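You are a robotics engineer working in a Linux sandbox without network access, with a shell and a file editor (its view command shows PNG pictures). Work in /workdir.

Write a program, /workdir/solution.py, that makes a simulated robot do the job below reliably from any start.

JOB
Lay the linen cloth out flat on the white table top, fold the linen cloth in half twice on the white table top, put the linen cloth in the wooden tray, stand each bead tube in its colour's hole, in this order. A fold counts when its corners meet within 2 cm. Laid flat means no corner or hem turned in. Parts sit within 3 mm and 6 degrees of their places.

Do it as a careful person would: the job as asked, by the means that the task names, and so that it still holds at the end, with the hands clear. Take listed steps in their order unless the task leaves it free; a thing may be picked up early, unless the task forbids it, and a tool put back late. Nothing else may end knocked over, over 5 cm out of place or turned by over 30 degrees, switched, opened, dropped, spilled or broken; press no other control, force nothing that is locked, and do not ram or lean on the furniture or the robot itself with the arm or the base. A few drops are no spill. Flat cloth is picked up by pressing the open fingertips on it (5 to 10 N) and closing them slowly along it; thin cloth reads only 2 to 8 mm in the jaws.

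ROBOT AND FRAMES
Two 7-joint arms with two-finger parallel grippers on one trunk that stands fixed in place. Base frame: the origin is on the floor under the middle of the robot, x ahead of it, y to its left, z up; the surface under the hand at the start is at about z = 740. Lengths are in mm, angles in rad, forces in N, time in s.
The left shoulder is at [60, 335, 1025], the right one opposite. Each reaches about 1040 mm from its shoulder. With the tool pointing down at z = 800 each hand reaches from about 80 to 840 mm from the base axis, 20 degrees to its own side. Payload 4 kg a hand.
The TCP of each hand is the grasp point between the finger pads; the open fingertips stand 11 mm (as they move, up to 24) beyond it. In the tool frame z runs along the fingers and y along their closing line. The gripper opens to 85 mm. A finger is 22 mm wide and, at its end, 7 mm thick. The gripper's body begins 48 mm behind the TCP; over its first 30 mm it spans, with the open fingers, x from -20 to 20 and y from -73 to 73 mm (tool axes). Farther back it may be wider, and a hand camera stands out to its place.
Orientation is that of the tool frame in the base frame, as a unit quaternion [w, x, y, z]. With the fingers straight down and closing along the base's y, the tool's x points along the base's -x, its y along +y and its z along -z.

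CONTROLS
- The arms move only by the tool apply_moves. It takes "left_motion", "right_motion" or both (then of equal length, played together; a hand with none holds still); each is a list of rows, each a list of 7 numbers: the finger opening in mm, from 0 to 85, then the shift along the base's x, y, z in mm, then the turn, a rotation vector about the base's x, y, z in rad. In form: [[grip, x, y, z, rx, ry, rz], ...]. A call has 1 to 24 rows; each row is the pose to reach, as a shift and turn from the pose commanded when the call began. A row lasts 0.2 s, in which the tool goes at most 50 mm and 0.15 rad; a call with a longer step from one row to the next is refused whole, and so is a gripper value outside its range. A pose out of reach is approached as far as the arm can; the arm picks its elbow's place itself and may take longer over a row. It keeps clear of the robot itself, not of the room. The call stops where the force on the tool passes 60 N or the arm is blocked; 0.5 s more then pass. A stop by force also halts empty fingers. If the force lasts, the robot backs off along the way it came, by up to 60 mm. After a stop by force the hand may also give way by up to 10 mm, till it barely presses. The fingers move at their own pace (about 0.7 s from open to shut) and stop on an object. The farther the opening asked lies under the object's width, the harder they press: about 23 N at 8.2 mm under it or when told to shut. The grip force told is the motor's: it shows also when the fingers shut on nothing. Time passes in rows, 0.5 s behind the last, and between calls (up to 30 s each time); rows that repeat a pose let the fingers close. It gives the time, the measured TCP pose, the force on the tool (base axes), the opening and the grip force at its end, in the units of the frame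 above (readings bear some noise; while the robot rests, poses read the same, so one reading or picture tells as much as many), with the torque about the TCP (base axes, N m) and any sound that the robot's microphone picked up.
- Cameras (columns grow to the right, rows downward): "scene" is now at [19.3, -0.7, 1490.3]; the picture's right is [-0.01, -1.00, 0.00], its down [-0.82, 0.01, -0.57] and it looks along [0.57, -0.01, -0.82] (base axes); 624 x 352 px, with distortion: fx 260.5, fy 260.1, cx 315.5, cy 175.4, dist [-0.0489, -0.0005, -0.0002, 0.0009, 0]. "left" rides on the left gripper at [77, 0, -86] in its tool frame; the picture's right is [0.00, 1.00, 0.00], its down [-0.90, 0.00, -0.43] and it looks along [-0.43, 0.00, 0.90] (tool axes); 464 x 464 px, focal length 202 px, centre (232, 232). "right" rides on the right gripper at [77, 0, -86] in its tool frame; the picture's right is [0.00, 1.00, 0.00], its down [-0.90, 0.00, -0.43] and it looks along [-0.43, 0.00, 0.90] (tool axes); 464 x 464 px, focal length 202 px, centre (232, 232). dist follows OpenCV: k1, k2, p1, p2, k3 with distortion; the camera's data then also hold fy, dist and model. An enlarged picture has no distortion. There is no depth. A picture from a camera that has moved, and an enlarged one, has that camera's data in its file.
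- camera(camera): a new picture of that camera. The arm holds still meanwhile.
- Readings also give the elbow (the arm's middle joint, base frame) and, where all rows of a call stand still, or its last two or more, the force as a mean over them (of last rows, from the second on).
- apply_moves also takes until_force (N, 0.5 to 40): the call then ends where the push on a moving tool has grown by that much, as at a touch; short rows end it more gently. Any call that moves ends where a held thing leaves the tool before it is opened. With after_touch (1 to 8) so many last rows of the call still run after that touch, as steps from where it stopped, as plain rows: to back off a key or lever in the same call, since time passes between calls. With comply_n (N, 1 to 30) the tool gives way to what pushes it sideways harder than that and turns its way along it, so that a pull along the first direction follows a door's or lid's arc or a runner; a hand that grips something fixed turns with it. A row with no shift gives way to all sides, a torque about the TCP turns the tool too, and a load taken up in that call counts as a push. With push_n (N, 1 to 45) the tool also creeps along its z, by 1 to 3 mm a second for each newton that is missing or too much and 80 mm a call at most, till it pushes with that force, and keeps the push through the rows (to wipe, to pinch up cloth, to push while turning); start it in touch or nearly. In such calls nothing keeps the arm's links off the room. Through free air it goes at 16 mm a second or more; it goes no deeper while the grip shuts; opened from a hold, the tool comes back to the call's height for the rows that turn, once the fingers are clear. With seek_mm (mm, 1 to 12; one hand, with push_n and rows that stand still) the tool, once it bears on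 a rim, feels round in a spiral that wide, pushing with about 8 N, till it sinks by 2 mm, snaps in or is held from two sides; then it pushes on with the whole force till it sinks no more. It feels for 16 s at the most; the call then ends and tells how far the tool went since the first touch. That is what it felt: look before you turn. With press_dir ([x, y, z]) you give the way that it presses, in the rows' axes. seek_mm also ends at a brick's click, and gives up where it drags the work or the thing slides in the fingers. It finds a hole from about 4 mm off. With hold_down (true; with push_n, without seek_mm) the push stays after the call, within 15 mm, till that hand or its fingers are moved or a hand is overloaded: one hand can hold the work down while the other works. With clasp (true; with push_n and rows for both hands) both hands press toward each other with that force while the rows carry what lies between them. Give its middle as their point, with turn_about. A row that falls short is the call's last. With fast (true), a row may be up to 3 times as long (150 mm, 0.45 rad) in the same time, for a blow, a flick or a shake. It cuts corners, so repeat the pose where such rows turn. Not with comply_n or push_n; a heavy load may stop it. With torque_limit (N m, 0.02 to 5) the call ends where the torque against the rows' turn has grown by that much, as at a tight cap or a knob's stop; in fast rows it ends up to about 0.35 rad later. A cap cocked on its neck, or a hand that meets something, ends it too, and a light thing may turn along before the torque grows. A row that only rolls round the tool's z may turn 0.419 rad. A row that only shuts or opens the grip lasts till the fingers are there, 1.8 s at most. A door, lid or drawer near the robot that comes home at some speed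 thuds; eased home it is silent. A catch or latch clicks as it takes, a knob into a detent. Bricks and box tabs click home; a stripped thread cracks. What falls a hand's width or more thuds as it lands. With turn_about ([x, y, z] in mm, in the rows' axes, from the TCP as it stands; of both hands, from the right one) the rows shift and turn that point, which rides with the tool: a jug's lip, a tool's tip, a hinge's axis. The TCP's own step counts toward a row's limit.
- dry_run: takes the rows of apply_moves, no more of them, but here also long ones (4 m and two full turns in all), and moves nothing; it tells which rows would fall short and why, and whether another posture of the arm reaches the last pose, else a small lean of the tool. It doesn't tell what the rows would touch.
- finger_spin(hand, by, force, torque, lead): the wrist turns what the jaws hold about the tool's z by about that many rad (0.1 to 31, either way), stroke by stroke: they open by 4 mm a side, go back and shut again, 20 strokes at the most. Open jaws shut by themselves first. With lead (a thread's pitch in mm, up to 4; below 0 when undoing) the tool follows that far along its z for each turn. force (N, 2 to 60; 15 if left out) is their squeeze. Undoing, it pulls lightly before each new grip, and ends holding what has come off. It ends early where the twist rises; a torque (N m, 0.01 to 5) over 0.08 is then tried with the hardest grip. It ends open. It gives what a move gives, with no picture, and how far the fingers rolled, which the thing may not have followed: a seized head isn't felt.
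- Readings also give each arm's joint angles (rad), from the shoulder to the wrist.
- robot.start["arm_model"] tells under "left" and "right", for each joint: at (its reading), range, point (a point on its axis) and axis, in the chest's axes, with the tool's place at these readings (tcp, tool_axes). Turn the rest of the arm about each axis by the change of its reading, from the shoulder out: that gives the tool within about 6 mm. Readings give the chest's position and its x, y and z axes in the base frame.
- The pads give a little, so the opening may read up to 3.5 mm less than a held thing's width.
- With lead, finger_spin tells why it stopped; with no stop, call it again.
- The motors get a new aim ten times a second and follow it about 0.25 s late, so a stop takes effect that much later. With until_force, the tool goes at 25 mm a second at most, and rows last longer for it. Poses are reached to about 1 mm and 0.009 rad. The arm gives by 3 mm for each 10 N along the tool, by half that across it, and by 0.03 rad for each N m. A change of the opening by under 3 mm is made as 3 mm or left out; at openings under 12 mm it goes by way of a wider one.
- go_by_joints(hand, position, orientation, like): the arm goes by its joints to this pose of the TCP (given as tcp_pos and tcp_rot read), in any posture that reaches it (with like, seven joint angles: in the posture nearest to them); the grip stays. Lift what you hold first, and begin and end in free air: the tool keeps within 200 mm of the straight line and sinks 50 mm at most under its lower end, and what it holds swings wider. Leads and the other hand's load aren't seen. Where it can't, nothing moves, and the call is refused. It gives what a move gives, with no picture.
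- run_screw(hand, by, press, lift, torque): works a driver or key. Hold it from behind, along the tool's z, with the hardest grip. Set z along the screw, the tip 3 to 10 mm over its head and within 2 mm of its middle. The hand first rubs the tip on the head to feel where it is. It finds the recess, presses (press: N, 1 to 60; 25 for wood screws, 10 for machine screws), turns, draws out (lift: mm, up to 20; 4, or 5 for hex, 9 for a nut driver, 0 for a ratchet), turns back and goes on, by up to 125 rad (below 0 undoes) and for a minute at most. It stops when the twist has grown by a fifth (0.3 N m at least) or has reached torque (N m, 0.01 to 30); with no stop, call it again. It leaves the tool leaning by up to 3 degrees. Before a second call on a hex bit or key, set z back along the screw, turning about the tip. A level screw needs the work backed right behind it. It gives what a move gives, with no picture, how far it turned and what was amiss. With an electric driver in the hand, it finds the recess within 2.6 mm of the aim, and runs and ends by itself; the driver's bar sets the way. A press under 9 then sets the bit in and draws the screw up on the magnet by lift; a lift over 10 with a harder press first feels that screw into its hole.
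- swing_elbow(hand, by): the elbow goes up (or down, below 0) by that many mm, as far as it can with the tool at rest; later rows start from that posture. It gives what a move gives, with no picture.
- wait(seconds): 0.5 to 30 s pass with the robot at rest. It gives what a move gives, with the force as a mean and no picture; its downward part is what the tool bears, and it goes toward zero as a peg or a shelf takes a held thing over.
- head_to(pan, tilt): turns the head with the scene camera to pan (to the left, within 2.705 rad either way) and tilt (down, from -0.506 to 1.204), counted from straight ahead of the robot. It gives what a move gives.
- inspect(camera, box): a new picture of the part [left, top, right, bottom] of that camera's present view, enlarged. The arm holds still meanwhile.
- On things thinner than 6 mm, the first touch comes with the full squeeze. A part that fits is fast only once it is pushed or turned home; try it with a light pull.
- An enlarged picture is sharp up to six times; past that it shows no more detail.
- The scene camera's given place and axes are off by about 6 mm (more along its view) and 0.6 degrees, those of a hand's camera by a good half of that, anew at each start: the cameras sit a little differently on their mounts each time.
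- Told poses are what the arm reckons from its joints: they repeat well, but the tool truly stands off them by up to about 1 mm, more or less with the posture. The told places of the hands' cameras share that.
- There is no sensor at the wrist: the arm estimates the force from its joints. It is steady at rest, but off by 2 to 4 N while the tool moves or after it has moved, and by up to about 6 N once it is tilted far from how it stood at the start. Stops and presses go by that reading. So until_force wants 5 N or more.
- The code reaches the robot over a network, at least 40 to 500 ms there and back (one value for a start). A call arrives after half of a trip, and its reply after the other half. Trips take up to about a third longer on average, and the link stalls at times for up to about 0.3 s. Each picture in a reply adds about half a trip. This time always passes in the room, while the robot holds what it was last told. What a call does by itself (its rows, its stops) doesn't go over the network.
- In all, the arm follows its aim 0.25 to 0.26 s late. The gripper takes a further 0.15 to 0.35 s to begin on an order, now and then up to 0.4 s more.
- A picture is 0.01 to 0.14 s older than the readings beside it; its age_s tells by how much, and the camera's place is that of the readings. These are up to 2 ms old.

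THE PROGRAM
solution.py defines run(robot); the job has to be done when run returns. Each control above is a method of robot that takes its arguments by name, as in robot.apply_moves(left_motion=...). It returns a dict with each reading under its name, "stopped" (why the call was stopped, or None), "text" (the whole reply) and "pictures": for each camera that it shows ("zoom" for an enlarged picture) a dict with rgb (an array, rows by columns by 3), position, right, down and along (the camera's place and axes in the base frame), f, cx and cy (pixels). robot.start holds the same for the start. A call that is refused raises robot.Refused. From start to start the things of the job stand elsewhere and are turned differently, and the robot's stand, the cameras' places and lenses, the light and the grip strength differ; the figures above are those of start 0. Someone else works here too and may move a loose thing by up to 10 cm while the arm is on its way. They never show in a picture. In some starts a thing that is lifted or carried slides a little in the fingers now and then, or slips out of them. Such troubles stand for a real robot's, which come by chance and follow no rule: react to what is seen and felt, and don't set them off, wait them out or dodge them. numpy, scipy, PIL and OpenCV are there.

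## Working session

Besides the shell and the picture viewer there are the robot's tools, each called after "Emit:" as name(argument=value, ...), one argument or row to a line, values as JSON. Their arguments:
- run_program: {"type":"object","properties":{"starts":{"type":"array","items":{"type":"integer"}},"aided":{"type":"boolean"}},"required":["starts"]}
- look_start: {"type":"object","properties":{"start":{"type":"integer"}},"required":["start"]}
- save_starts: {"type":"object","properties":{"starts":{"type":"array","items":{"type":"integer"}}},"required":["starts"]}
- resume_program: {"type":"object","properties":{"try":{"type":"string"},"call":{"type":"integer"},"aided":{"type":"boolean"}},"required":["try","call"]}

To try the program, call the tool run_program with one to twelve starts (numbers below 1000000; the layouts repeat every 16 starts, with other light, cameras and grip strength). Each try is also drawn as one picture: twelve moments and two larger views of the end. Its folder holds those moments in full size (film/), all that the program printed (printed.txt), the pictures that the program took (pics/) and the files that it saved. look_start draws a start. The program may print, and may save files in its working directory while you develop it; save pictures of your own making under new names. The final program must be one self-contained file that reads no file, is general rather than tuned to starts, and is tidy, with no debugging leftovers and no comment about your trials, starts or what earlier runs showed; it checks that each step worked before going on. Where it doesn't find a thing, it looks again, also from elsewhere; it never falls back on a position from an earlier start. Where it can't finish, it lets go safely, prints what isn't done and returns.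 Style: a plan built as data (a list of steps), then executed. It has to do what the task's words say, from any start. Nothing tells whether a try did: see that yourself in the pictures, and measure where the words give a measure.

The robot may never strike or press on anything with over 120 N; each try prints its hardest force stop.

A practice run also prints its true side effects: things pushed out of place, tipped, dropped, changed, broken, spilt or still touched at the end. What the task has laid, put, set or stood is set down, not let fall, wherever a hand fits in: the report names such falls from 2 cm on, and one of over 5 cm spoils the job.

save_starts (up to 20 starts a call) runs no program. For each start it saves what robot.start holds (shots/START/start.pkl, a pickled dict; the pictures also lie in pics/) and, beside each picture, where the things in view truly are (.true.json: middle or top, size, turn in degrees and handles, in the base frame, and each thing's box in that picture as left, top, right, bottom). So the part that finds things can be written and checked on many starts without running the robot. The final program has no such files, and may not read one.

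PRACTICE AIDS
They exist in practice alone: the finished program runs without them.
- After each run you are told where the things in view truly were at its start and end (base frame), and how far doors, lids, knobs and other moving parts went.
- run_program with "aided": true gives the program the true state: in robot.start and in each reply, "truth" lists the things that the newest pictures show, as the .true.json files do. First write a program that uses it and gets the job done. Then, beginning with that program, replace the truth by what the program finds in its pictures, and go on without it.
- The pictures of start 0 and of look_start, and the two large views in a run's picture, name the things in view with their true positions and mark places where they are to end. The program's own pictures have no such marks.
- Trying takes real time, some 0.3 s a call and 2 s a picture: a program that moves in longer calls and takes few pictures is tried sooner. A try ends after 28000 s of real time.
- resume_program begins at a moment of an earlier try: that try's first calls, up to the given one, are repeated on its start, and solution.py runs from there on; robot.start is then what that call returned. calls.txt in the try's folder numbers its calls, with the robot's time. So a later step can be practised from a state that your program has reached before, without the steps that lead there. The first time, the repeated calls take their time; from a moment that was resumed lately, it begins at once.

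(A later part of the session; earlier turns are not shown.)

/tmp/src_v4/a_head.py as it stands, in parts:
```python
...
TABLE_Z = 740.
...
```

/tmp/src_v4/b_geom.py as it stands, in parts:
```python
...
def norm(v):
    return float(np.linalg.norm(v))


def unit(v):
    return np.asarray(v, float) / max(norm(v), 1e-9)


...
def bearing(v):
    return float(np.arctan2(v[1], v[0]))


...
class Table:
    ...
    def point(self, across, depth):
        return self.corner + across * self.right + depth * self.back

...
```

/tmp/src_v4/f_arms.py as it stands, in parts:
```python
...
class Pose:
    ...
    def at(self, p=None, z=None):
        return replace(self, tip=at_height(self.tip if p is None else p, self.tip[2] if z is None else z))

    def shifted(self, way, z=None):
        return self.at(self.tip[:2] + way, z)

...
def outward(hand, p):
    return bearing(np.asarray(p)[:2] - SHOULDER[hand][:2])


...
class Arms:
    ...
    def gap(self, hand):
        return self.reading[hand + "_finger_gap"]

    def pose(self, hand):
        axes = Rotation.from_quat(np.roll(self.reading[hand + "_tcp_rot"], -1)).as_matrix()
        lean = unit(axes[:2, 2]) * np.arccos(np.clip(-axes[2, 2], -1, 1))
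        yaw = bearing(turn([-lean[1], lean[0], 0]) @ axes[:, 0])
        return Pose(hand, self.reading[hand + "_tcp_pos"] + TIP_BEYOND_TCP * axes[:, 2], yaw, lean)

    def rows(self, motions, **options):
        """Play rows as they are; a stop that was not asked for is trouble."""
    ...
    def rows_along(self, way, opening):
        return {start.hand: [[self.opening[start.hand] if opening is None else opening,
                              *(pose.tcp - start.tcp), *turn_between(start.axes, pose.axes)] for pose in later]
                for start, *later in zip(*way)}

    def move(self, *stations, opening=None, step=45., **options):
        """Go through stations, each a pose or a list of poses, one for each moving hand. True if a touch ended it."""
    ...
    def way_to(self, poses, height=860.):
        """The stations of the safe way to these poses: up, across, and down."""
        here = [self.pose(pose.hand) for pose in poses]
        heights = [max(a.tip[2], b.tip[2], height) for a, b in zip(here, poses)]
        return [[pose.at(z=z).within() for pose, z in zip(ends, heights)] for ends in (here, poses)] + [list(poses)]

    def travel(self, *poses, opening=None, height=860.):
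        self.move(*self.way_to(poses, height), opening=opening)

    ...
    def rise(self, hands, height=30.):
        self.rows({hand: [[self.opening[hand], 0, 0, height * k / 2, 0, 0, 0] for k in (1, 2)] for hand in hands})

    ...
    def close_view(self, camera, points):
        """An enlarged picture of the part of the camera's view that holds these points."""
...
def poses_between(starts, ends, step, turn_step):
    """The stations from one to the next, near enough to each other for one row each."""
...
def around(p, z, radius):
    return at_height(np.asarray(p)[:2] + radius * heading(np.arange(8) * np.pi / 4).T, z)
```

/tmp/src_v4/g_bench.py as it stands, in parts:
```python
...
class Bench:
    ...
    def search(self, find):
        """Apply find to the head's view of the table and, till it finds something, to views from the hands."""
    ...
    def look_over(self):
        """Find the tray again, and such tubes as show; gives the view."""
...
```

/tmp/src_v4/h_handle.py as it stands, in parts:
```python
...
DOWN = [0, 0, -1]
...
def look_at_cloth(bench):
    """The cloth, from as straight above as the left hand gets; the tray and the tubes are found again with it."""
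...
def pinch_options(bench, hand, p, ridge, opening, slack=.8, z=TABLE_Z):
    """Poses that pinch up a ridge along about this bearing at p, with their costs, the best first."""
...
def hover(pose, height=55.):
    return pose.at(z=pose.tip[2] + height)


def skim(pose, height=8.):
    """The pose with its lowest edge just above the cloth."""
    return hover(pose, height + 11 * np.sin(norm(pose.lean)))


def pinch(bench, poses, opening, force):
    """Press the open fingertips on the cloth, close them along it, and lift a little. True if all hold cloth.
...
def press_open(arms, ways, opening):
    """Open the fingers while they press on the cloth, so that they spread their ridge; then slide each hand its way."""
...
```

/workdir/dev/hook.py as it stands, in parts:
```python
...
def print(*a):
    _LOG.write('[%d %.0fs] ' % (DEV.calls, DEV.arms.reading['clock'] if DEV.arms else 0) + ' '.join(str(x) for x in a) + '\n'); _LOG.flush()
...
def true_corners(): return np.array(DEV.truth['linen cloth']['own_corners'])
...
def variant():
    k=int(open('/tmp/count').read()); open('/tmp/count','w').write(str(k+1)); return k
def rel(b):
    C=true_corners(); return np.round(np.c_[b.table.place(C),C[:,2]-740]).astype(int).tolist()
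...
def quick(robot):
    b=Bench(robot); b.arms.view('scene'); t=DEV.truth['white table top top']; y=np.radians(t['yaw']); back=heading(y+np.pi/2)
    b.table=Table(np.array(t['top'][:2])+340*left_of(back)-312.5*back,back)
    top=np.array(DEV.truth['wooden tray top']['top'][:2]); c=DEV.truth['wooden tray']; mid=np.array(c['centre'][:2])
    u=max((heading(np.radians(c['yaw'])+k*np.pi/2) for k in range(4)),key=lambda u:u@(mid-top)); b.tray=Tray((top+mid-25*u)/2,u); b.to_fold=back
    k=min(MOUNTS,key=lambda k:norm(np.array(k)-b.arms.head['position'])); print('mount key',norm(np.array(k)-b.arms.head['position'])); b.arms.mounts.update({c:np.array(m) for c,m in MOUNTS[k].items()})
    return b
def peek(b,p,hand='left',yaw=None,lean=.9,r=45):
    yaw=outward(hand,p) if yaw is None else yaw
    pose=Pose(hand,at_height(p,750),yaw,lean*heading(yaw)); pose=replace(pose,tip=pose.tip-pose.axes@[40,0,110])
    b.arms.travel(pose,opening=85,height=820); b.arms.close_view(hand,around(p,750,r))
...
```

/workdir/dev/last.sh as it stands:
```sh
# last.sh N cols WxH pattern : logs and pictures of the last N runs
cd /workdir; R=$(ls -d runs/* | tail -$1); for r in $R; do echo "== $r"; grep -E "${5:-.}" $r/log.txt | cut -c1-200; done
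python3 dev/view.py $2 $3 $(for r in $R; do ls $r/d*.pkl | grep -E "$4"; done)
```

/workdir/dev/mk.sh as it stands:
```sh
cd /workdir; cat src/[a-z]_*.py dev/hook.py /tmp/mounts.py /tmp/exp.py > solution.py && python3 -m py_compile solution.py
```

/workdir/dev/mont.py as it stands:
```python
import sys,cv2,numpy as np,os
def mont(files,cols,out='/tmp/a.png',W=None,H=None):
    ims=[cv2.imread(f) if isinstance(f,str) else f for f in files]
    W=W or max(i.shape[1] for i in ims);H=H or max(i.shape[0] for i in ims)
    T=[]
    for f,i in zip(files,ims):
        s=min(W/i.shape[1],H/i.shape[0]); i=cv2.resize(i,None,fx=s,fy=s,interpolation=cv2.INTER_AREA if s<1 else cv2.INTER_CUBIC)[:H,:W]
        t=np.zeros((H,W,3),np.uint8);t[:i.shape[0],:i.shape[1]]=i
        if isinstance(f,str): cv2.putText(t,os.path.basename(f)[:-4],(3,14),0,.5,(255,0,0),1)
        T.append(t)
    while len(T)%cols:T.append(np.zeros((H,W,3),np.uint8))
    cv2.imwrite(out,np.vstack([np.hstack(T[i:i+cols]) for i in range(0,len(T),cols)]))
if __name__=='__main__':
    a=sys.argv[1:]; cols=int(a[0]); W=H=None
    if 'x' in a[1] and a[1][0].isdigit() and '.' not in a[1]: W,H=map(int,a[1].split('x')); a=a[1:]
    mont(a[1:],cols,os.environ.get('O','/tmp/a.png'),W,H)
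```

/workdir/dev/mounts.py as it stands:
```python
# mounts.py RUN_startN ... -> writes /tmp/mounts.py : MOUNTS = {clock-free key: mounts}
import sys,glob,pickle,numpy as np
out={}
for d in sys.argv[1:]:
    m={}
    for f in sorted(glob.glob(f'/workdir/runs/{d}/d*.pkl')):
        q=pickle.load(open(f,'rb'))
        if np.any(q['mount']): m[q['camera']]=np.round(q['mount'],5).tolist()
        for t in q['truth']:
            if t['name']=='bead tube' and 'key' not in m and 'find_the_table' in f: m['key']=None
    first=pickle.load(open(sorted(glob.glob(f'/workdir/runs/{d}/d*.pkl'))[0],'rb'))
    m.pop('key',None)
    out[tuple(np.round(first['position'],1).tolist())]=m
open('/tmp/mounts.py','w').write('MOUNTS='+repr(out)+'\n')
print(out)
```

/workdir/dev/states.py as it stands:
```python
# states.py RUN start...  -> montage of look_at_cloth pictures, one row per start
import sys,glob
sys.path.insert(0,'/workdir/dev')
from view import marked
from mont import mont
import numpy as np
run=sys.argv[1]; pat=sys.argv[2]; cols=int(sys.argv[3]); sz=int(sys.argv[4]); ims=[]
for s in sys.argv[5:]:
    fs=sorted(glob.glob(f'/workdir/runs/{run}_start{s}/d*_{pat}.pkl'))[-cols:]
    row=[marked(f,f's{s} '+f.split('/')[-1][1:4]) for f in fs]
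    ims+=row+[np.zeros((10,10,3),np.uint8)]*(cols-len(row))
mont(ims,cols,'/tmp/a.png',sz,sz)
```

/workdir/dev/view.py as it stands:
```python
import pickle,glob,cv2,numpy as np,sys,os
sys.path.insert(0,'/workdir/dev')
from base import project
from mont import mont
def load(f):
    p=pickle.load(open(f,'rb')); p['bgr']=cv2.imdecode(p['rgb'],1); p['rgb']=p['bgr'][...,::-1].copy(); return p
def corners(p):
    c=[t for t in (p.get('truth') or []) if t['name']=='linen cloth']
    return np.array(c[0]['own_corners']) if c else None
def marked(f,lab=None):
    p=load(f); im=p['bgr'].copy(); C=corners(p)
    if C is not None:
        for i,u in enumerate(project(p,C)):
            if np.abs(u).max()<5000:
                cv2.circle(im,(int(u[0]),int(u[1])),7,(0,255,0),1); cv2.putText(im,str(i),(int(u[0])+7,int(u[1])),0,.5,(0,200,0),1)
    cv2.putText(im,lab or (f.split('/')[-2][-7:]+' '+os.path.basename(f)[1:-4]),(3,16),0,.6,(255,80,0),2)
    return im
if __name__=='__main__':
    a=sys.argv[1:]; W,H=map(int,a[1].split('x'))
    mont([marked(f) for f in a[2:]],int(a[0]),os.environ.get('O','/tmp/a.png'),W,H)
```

View /tmp/a.png

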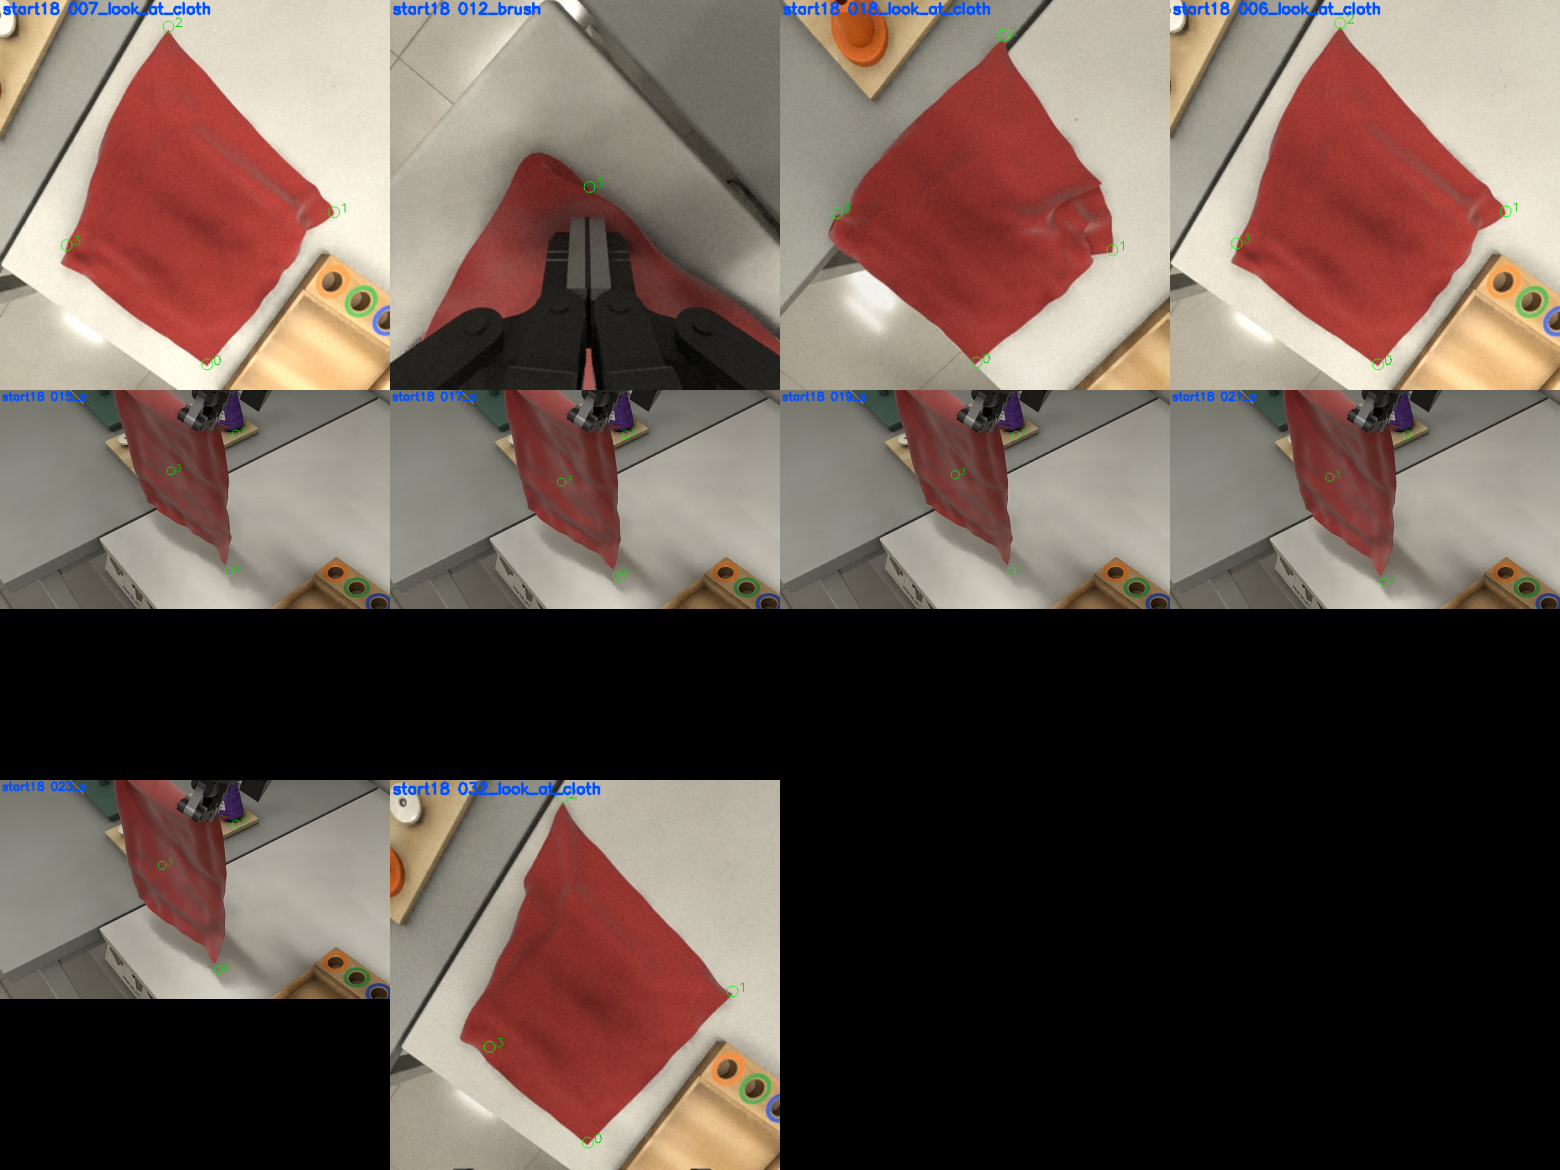

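```bash
cd /workdir; cat > /tmp/exp.py <<'E'
def brush(b,hand,start,end,h,step=8,opening=8):
    a=b.arms; way=unit(end-start)
    Q=pinch_options(b,hand,start,bearing(way),0,1.5)[0][1]
    a.move(*a.way_to([hover(Q)],820.),[skim(Q,h+4)],[skim(Q,h)],opening=opening)
    for f in (.35,.6,1):
        a.move(skim(Q.at(start+f*(end-start)),h),step=step); a.close_view(hand,around(start+f*(end-start)+20*way,745,55)); print(h,f,rel(b))
    a.rise([hand],50)
def exp(robot):
    k=variant(); b=quick(robot); b.look_over(); T=b.table; a=b.arms
    C=true_corners()[:,:2]; out=unit(C[3]-C[1])
    peek(b,C[3],'left',lean=.9,r=40); peek(b,C[3],'left',yaw=outward('left',C[3])+1.2,lean=.9,r=40)
    brush(b,'left',C[3]-35*out,C[3]+45*out,7.)
    C=true_corners()[:,:2]; peek(b,C[3],'left',lean=.9,r=40)
    brush(b,'left',C[3]-35*out,C[3]+45*out,5.)
    C=true_corners()[:,:2]; peek(b,C[3],'left',lean=.9,r=40)
    look_at_cloth(b)
E
echo 0 > /tmp/count; sh dev/mk.sh
```

```text
(no output)
```

Emit:
resume_program(
  try="044_start18",
  call=132,
  aided=true,
)

```text
start 18: the program ran to its end; ended at 368 s after 32 calls; force stops 0; side effects: none; picture: runs/056_start18/film.png
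truly, at the start (base frame, mm): linen cloth middle [778.0, 224.0, 760.0], its own corners [[786.0, 315.0, 766.0], [762.0, 252.0, 742.0], [696.0, 223.0, 741.0], [881.0, 178.0, 741.0]], 27% lying open; white table top top [704.0, 36.0, 740.0], turned -135.0 degrees; wooden tray top [524.0, 110.0, 745.0], turned -128.0 degrees; wooden tray middle [544.0, 94.0, 754.0], turned -128.0 degrees; bead tube middle [563.0, -163.0, 768.0], turned 13.0 degrees; bead tube middle [432.0, -120.0, 768.0], turned -120.0 degrees; bead tube middle [692.0, -201.0, 768.0], turned -168.0 degrees; bead tube middle [744.0, -130.0, 768.0], turned 69.0 degrees
truly, at the end (base frame, mm): linen cloth middle [735.0, 408.0, 738.0], its own corners [[587.0, 395.0, 668.0], [715.0, 229.0, 745.0], [921.0, 391.0, 743.0], [730.0, 555.0, 748.0]], 78% lying open; white table top top [704.0, 36.0, 740.0], turned -135.0 degrees; wooden tray top [523.0, 109.0, 745.0], turned -128.0 degrees; wooden tray middle [543.0, 93.0, 754.0], turned -128.0 degrees; bead tube middle [563.0, -163.0, 768.0], turned 13.0 degrees; bead tube middle [432.0, -120.0, 768.0], turned -120.0 degrees; bead tube middle [692.0, -201.0, 768.0], turned -168.0 degrees; bead tube middle [744.0, -130.0, 768.0], turned 69.0 degrees; cone holder middle [906.0, 463.0, 774.0], turned -135.0 degrees; door middle [298.0, -864.0, 999.0], turned to 0.0 degrees (shut 0.0, open 100.0); tension disc middle [951.0, 418.0, 762.0], turned -135.0 degrees; tension disc middle [961.0, 521.0, 762.0], turned -135.0 degrees; tension weight middle [988.0, 381.0, 759.0], turned -135.0 degrees; violet cord cone middle [1033.0, 336.0, 813.0], turned -135.0 degrees; spooler parts board middle [999.0, 426.0, 757.0], turned -135.0 degrees
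truly, parts that move: door turns from 0 (shut) to 100 (open) degrees: 0 at the start, 0 to 0 on the way, 0 at the end
```

```bash
cd /workdir; sh dev/last.sh 1 4 390x390 'look_at|brush|peek'
```

```text
== runs/056_start18
[1 316s] mount key 0.0
[10 333s] 7.0 0.35 [[280, 37, 1], [269, 299, 5], [6, 303, 2], [35, 52, 8]]
[12 335s] 7.0 0.6 [[271, 28, 1], [261, 293, 5], [-1, 296, 3], [25, 47, 7]]
[14 336s] 7.0 1 [[249, 3, 1], [241, 269, 5], [-21, 274, 2], [2, 24, 7]]
[21 350s] 5.0 0.35 [[224, -18, 0], [217, 246, 5], [-46, 252, 3], [-12, -1, 4]]
[23 351s] 5.0 0.6 [[211, -21, -22], [204, 233, 5], [-59, 238, 3], [-9, -9, 1]]
[25 353s] 5.0 1 [[177, -25, -67], [194, 192, 5], [-64, 216, 5], [-28, -25, 0]]
[32 368s] STATE area 0.71 open 0.78  [[169, -24, -72], [196, 184, 5], [-64, 215, 3], [-45, -36, 8]]
```

View /tmp/a.png

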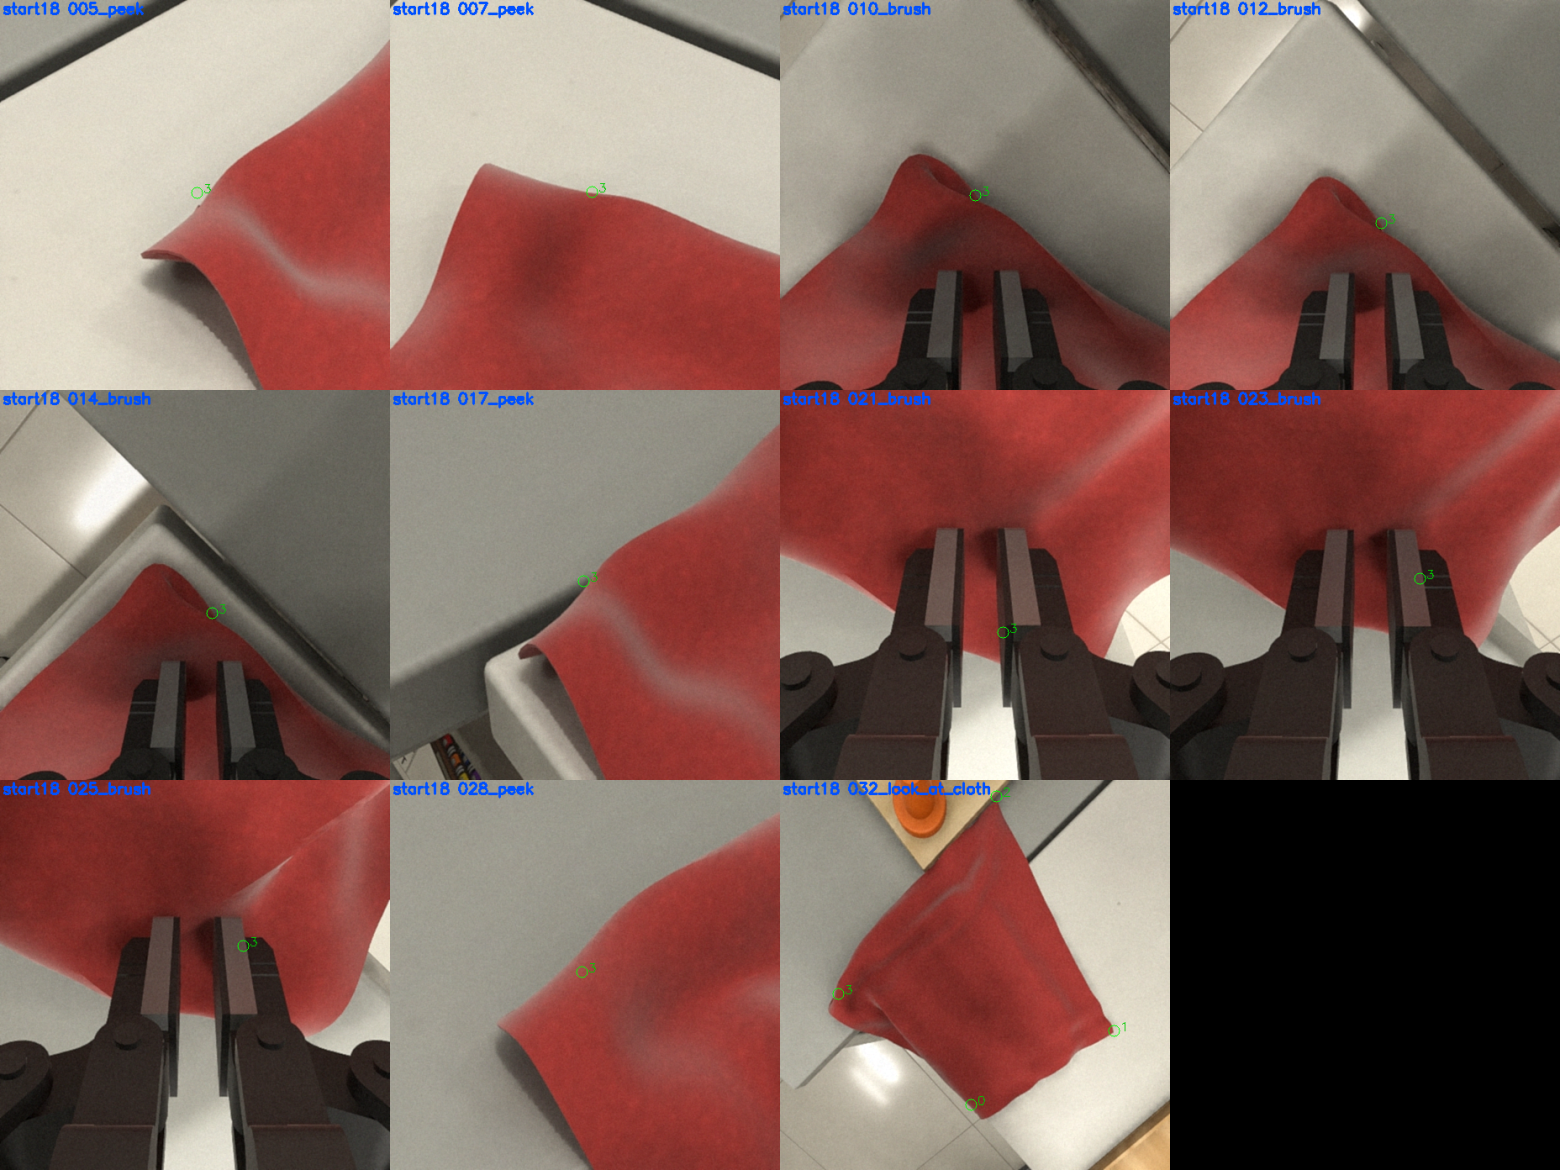

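```bash
cd /workdir; python3 - <<'E'
import re,numpy as np,ast
for s in (16,20,22,24,26,28):
    print('==',s)
    for l in open(f'runs/044_start{s}/log.txt'):
        if 'STATE' in l:
            C=np.array(ast.literal_eval(l[l.index('[['):])); o=float(re.search(r'open ([\d.]+)',l).group(1))
            if o>.6: print(l[:11],o,'sides',np.linalg.norm(C-np.roll(C,-1,0),axis=1).round(),'diag',np.linalg.norm(C[:2]-C[2:],axis=1).round(),'z',C[:,2])
        elif 'ACT' in l: print('      ',re.sub(r' l[01]\.\d+| lean[\d.]+','',l.split(']')[1].strip()))
E
python3 dev/states.py 044 look_at_cloth 6 260 16 20 22 24 28
```

```text
== 16
       ACT away l c0@6 a87 r c3@1 a89 L181
       ACT toward l c2@2 a86 r c3@1 a82 L269
[65 155s] S 0.87 sides [243. 220. 263. 248.] diag [360. 327.] z [29  2  5  2]
[75 179s] S 0.9 sides [256. 221. 272. 254.] diag [374. 334.] z [20  3  5  1]
[85 206s] S 0.92 sides [265. 234. 270. 266.] diag [380. 350.] z [17  4  6  1]
[92 223s] S 0.91 sides [263. 233. 274. 262.] diag [381. 348.] z [17  4  4  1]
       ACT toward l c2@0 a86 r c3@2 a86 L271
[109 265s]  0.89 sides [255. 233. 267. 255.] diag [372. 340.] z [24  5  6  2]
[119 290s]  0.93 sides [267. 238. 272. 266.] diag [380. 356.] z [16  5  6  1]
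[129 314s]  0.94 sides [269. 236. 274. 269.] diag [384. 356.] z [11  5  6  1]
       ACT toward l c2@1 a87 r c3@2 a83 L272
[146 357s]  0.94 sides [264. 258. 268. 262.] diag [376. 368.] z [19  5  5  6]
       ACT toward l c2@0 a86 r c3@2 a87 L219
[207 522s]  0.91 sides [262. 268. 255. 260.] diag [374. 366.] z [15  6  4  4]
[223 559s]  0.97 sides [269. 266. 273. 269.] diag [383. 379.] z [11  6  3  1]
[238 601s]  0.78 sides [243. 201. 271. 254.] diag [341. 342.] z [11  6  3  1]
       ACT toward l c2@1 a86 r c3@2 a86 L269
== 20
       ACT kite l c2@2 a83 L0
       ACT toward l c1@78 a93 r c0@2 a99 L182
       ACT toward l c1@50 a157 r c3@2 a86 L257
       ACT toward l c1@2 a91 r c3@65 a134 L266
       ACT kite l c0@1 a88 L0
       ACT shake left [178.  236.3
       ACT away l c3@53 a90 r c2@98 a85 L144
       ACT toward l c0@0 a88 r c2@97 a105 L163
       ACT away l c0@1 a86 r c1@38 a122 L255
[170 437s]  0.9 sides [238. 216. 267. 259.] diag [381. 305.] z [8 8 7 2]
[183 468s]  0.91 sides [242. 216. 264. 266.] diag [384. 308.] z [6 9 7 2]
[196 502s]  0.94 sides [241. 227. 273. 265.] diag [387. 319.] z [8 3 5 2]
[209 538s]  0.94 sides [240. 227. 272. 260.] diag [387. 314.] z [8 2 5 2]
       ACT toward l c3@2 a92 r c2@0 a89 L271
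[222 565s]  0.88 sides [243. 218. 260. 258.] diag [383. 303.] z [ 7  4 11  2]
[235 598s]  0.92 sides [238. 229. 270. 259.] diag [387. 311.] z [8 2 9 2]
       ACT toward l c3@2 a82 r c2@0 a83 L269
[252 638s]  0.93 sides [237. 225. 268. 265.] diag [379. 320.] z [9 2 8 1]
       ACT away l c3@2 a85 r c0@2 a89 L265
== 22
       ACT kite l c3@36 a88 L0
       ACT away l c3@54 a90 r c0@108 a109 L256
       ACT toward l c2@0 a84 r c1@41 a127 L229
[76 174s] S 0.82 sides [231. 200. 234. 261.] diag [363. 282.] z [ 1  4 19  1]
[92 211s] S 0.94 sides [240. 213. 252. 273.] diag [378. 306.] z [ 1  2 15  1]
       ACT away l c3@2 a100 r c0@3 a88 L268
[109 251s]  0.86 sides [269. 177. 262. 267.] diag [342. 344.] z [7 1 1 1]
       ACT away l c2@25 a88 r c3@2 a96 L259
[124 281s]  0.79 sides [266. 166. 217. 266.] diag [317. 321.] z [7 1 1 1]
       ACT away l c0@0 a74 r c1@12 a114 L270
[143 326s]  0.92 sides [266. 209. 262. 271.] diag [365. 345.] z [12  4 15  1]
[158 366s]  0.95 sides [259. 226. 262. 267.] diag [366. 349.] z [16  1 15  1]
[174 400s]  0.98 sides [269. 267. 267. 271.] diag [379. 380.] z [12  1 12  1]
== 24
       ACT away l c3@1 a91 r c2@0 a89 L171
[47 105s] S 0.7 sides [142. 260. 226. 234.] diag [284. 322.] z [1 4 1 1]
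       ACT away l c2@8 a82 r c1@1 a93 L257
[65 145s] S 0.84 sides [268. 263. 250. 155.] diag [381. 258.] z [1 9 1 1]
       ACT away l c1@1 a48 r c0@2 a89 L268
[83 186s] S 0.83 sides [263. 270. 149. 265.] diag [378. 278.] z [ 4 10  1  1]
       ACT away l c2@1 a89 r c1@2 a95 L270
[102 232s]  0.94 sides [256. 256. 262. 272.] diag [381. 358.] z [6 1 1 1]
[118 268s]  0.97 sides [261. 264. 271. 274.] diag [388. 369.] z [ 5 11  1  1]
[131 296s]  0.98 sides [270. 268. 271. 274.] diag [388. 378.] z [5 7 1 1]
       ACT toward l c3@0 a92 r c0@2 a86 L271
[148 334s]  0.91 sides [199. 231. 261. 267.] diag [378. 288.] z [5 7 1 2]
       ACT away l c3@1 a89 r c2@3 a93 L257
[167 379s]  0.94 sides [268. 264. 243. 263.] diag [370. 364.] z [ 5 11  1 15]
[180 406s]  0.96 sides [270. 269. 262. 273.] diag [380. 379.] z [ 5 10  1  1]
[193 435s]  0.97 sides [272. 268. 262. 276.] diag [382. 381.] z [ 4 11  1  1]
[203 456s]  0.97 sides [272. 271. 262. 273.] diag [381. 381.] z [ 4 10  1  1]
== 26
       ACT toward l c0@39 a95 r c2@51 a91 L188
       ACT away l c3@2 a92 r c2@48 a62 L258
       ACT toward l c0@9 a86 r c2@16 a145 L266
       ACT kite l c3@2 a80 L0
       ACT shake left [76.1 70.2
       ACT kite l c3@11 a109 L0
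       ACT away l c3@13 a82 r c1@27 a159 L329
       ACT toward l c3@12 a70 r c0@1 a89 L248
       ACT kite l c0@0 a86 L0
       ACT shake left [165.7 291.2
       ACT kite l c1@1 a102 L0
       ACT away l c3@42 a141 r c1@13 a84 L256
       ACT toward l c3@12 a99 r c0@2 a87 L266
[226 553s]  0.85 sides [255. 256. 248. 239.] diag [378. 326.] z [5 1 5 1]
       ACT away l c1@8 a86 r c0@0 a90 L263
[244 594s]  0.95 sides [269. 265. 261. 271.] diag [382. 372.] z [8 1 1 1]
== 28
       ACT toward l c0@3 a87 r c2@0 a90 L182
       ACT away l c3@52 a94 r c2@21 a158 L254
[62 136s] S 0.67 sides [168. 181. 265. 143.] diag [232. 289.] z [1 4 5 5]
       ACT toward l c0@55 a103 r c1@1 a92 L206
[79 172s] S 0.68 sides [174. 265. 139. 196.] diag [269. 283.] z [1 3 3 1]
       ACT away l c2@2 a89 r c1@0 a86 L264
[96 210s] S 0.86 sides [266. 256. 270. 202.] diag [379. 321.] z [1 1 2 1]
       ACT toward l c2@2 a92 r c3@16 a100 L274
[114 250s]  0.81 sides [231. 270. 269. 137.] diag [309. 320.] z [1 1 2 1]
       ACT away l c2@2 a80 r c1@4 a86 L269
[131 289s]  0.86 sides [259. 275. 275. 190.] diag [332. 369.] z [2 1 6 1]
[147 323s]  0.87 sides [266. 277. 275. 187.] diag [333. 373.] z [1 1 3 1]
       ACT away l c1@2 a89 r c0@39 a88 L264
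       ACT away l c0@32 a50 r c2@3 a78 L272
       ACT toward l c0@45 a81 r c3@79 a99 L236
       ACT kite l c3@58 a85 L0
       ACT shake left [197.2 276.2
       ACT away l c2@3 a23 r c0@89 a85 L216
       ACT away l c2@3 a40 r c0@21 a69 L268
       ACT toward l c3@0 a123 r c0@24 a84 L216
```

View /tmp/a.png

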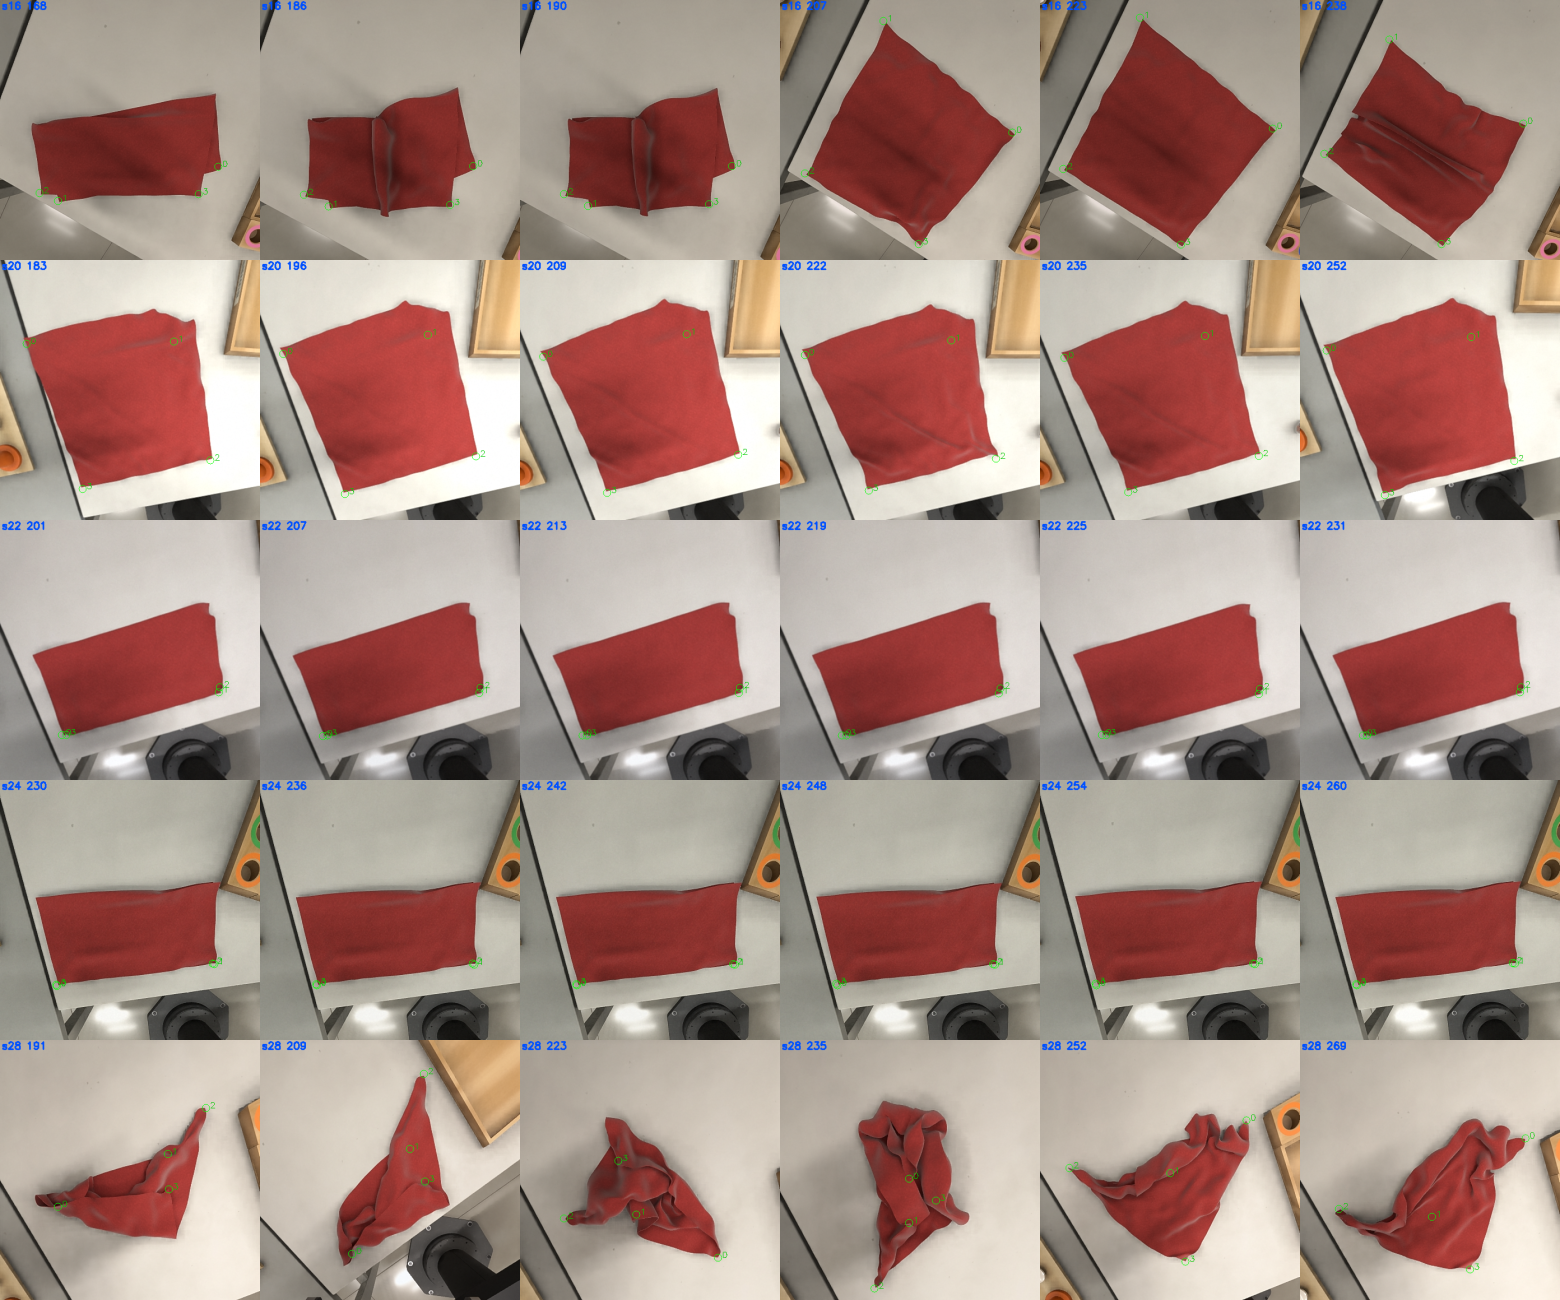

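```bash
cd /workdir; cat > /tmp/exp.py <<'E'
def sides():
    C=true_corners(); return np.linalg.norm(C-np.roll(C,-1,0),axis=1).round().tolist(),np.linalg.norm(C[:2]-C[2:],axis=1).round().tolist(),(C[:,2]-740).tolist()
def exp(robot):
    k=variant(); b=quick(robot); b.look_over(); T=b.table; a=b.arms
    C=true_corners()[:,:2]; out=unit(C[3]-C[1]); print(sides())
    P=pinch_options(b,'right',C[1]+60*out,bearing(out),46)[0][1]
    a.travel(hover(P),opening=46); pinch(b,[P],46,10); P=a.pose('right').at(z=TABLE_Z+14); a.move(P)
    for n in range(2):
        a.close_view('scene',around(T.point(150,180),750,200)); C=true_corners()[:,:2]
        s=C[3]-22*out
        Q=pinch_options(b,'left',s,bearing(out)+np.pi/2,0,.3)[0][1]
        a.move(*a.way_to([hover(Q)],820.),[skim(Q,3.)],opening=1)
        if k==0:
            w=[[Q]]*4+poses_between([Q],[Q.shifted(75*out)],6,.14)
            a.rows(a.rows_along(w,None),push_n=3,press_dir=DOWN)
        else:
            a.rows({'left':[[1,0,0,0,0,0,0]]*5},push_n=6,press_dir=DOWN,hold_down=True)
            a.move(a.pose('right').shifted(-45*out),step=6)
        print('force',a.reading['left_ft_force'],a.reading['right_ft_force'],a.gap('right'))
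        a.close_view('left',around(a.pose('left').tip,745,80))
        a.rise(['left'],50); C=true_corners()[:,:2]; peek(b,C[3],'left',lean=.5,r=70); print(sides())
    press_open(a,{'right':-20*out},50)
    look_at_cloth(b); print(sides())
E
echo 0 > /tmp/count; sh dev/mk.sh
```

```text
(no output)
```

Emit:
resume_program(
  try="044_start18",
  call=132,
  aided=true,
)

```text
start 18: the program ran to its end; ended at 377 s after 28 calls; force stops 0; side effects: none; picture: runs/057_start18/film.png
truly, at the start (base frame, mm): linen cloth middle [778.0, 224.0, 760.0], its own corners [[786.0, 315.0, 766.0], [762.0, 252.0, 742.0], [696.0, 223.0, 741.0], [881.0, 178.0, 741.0]], 27% lying open; white table top top [704.0, 36.0, 740.0], turned -135.0 degrees; wooden tray top [524.0, 110.0, 745.0], turned -128.0 degrees; wooden tray middle [544.0, 94.0, 754.0], turned -128.0 degrees; bead tube middle [563.0, -163.0, 768.0], turned 13.0 degrees; bead tube middle [432.0, -120.0, 768.0], turned -120.0 degrees; bead tube middle [692.0, -201.0, 768.0], turned -168.0 degrees; bead tube middle [744.0, -130.0, 768.0], turned 69.0 degrees
truly, at the end (base frame, mm): linen cloth middle [717.0, 247.0, 743.0], its own corners [[539.0, 216.0, 744.0], [750.0, 60.0, 745.0], [890.0, 286.0, 744.0], [685.0, 419.0, 746.0]], 88% lying open; white table top top [704.0, 36.0, 740.0], turned -135.0 degrees; wooden tray top [523.0, 109.0, 745.0], turned -128.0 degrees; wooden tray middle [543.0, 93.0, 754.0], turned -128.0 degrees; bead tube middle [563.0, -163.0, 768.0], turned 13.0 degrees; bead tube middle [432.0, -120.0, 768.0], turned -120.0 degrees; bead tube middle [692.0, -201.0, 768.0], turned -168.0 degrees; bead tube middle [744.0, -130.0, 768.0], turned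 69.0 degrees; door middle [298.0, -864.0, 999.0], turned to 0.0 degrees (shut 0.0, open 100.0); cone holder middle [906.0, 463.0, 774.0], turned -135.0 degrees; tension disc middle [951.0, 418.0, 762.0], turned -135.0 degrees
truly, parts that move: door turns from 0 (shut) to 100 (open) degrees: 0 at the start, 0 to 0 on the way, 0 at the end
```

Emit:
resume_program(
  try="044_start18",
  call=132,
  aided=true,
)

```text
start 18: the program ran to its end; ended at 372 s after 30 calls; force stops 0; side effects: none; picture: runs/058_start18/film.png
truly, at the start (base frame, mm): linen cloth middle [778.0, 224.0, 760.0], its own corners [[786.0, 315.0, 766.0], [762.0, 252.0, 742.0], [696.0, 223.0, 741.0], [881.0, 178.0, 741.0]], 27% lying open; white table top top [704.0, 36.0, 740.0], turned -135.0 degrees; wooden tray top [524.0, 110.0, 745.0], turned -128.0 degrees; wooden tray middle [544.0, 94.0, 754.0], turned -128.0 degrees; bead tube middle [563.0, -163.0, 768.0], turned 13.0 degrees; bead tube middle [432.0, -120.0, 768.0], turned -120.0 degrees; bead tube middle [692.0, -201.0, 768.0], turned -168.0 degrees; bead tube middle [744.0, -130.0, 768.0], turned 69.0 degrees
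truly, at the end (base frame, mm): linen cloth middle [690.0, 173.0, 750.0], its own corners [[597.0, 171.0, 743.0], [764.0, 6.0, 744.0], [821.0, 262.0, 743.0], [610.0, 308.0, 747.0]], 57% lying open; white table top top [704.0, 36.0, 740.0], turned -135.0 degrees; wooden tray top [523.0, 109.0, 745.0], turned -128.0 degrees; wooden tray middle [542.0, 93.0, 754.0], turned -128.0 degrees; bead tube middle [563.0, -163.0, 768.0], turned 13.0 degrees; bead tube middle [432.0, -120.0, 768.0], turned -120.0 degrees; bead tube middle [692.0, -201.0, 768.0], turned -168.0 degrees; bead tube middle [744.0, -130.0, 768.0], turned 69.0 degrees; door middle [298.0, -864.0, 999.0], turned to 0.0 degrees (shut 0.0, open 100.0)
truly, parts that move: door turns from 0 (shut) to 100 (open) degrees: 0 at the start, 0 to 0 on the way, 0 at the end
```

```bash
cd /workdir; sh dev/last.sh 2 7 280x280 'look_at|exp|peek'
```

```text
== runs/057_start18
[1 316s] mount key 0.0
[3 320s] ([251.0, 265.0, 251.0, 242.0], [381.0, 331.0], [1.0, 4.0, 3.0, 7.0])
[7 337s] pinched [('right', 1.6)]
[11 348s] force [-0.7, -4.2, 4.9] [-2.1, 2.7, 0.5] 1.6
[15 351s] ([238.0, 229.0, 198.0, 124.0], [280.0, 268.0], [4.0, 22.0, 3.0, 5.0])
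[18 359s] force [-1.7, -0.5, 2.5] [-0.9, -0.7, 0.3] 1.6
[22 362s] ([242.0, 225.0, 234.0, 247.0], [334.0, 335.0], [4.0, 22.0, 4.0, 5.0])
[28 377s] STATE area 0.88 open 0.88 it is not spread out [[329, 69, 4], [291, 328, 5], [32, 267, 4], [83, 28, 6]]
[28 377s] ([262.0, 266.0, 244.0, 250.0], [358.0, 365.0], [4.0, 5.0, 4.0, 6.0])
== runs/058_start18
[1 316s] mount key 0.0
[3 319s] ([251.0, 265.0, 251.0, 242.0], [381.0, 331.0], [1.0, 4.0, 3.0, 7.0])
[7 332s] pinched [('right', 1.6)]
[12 344s] force [-1.3, 0.8, 5.6] [-1.0, -0.3, -0.2] 1.6
[16 348s] ([239.0, 217.0, 249.0, 251.0], [345.0, 328.0], [1.0, 19.0, 3.0, 15.0])
[20 355s] force [-1.5, -2.3, 6.2] [0.5, 3.3, 1.0] 1.6
[24 358s] ([240.0, 238.0, 247.0, 252.0], [238.0, 411.0], [2.0, 20.0, 4.0, 100.0])
[30 372s] STATE area 0.56 open 0.57  [[320, 141, 3], [319, 376, 4], [97, 235, 3], [214, 54, 7]]
[30 372s] ([235.0, 262.0, 216.0, 138.0], [242.0, 339.0], [3.0, 4.0, 3.0, 7.0])
```

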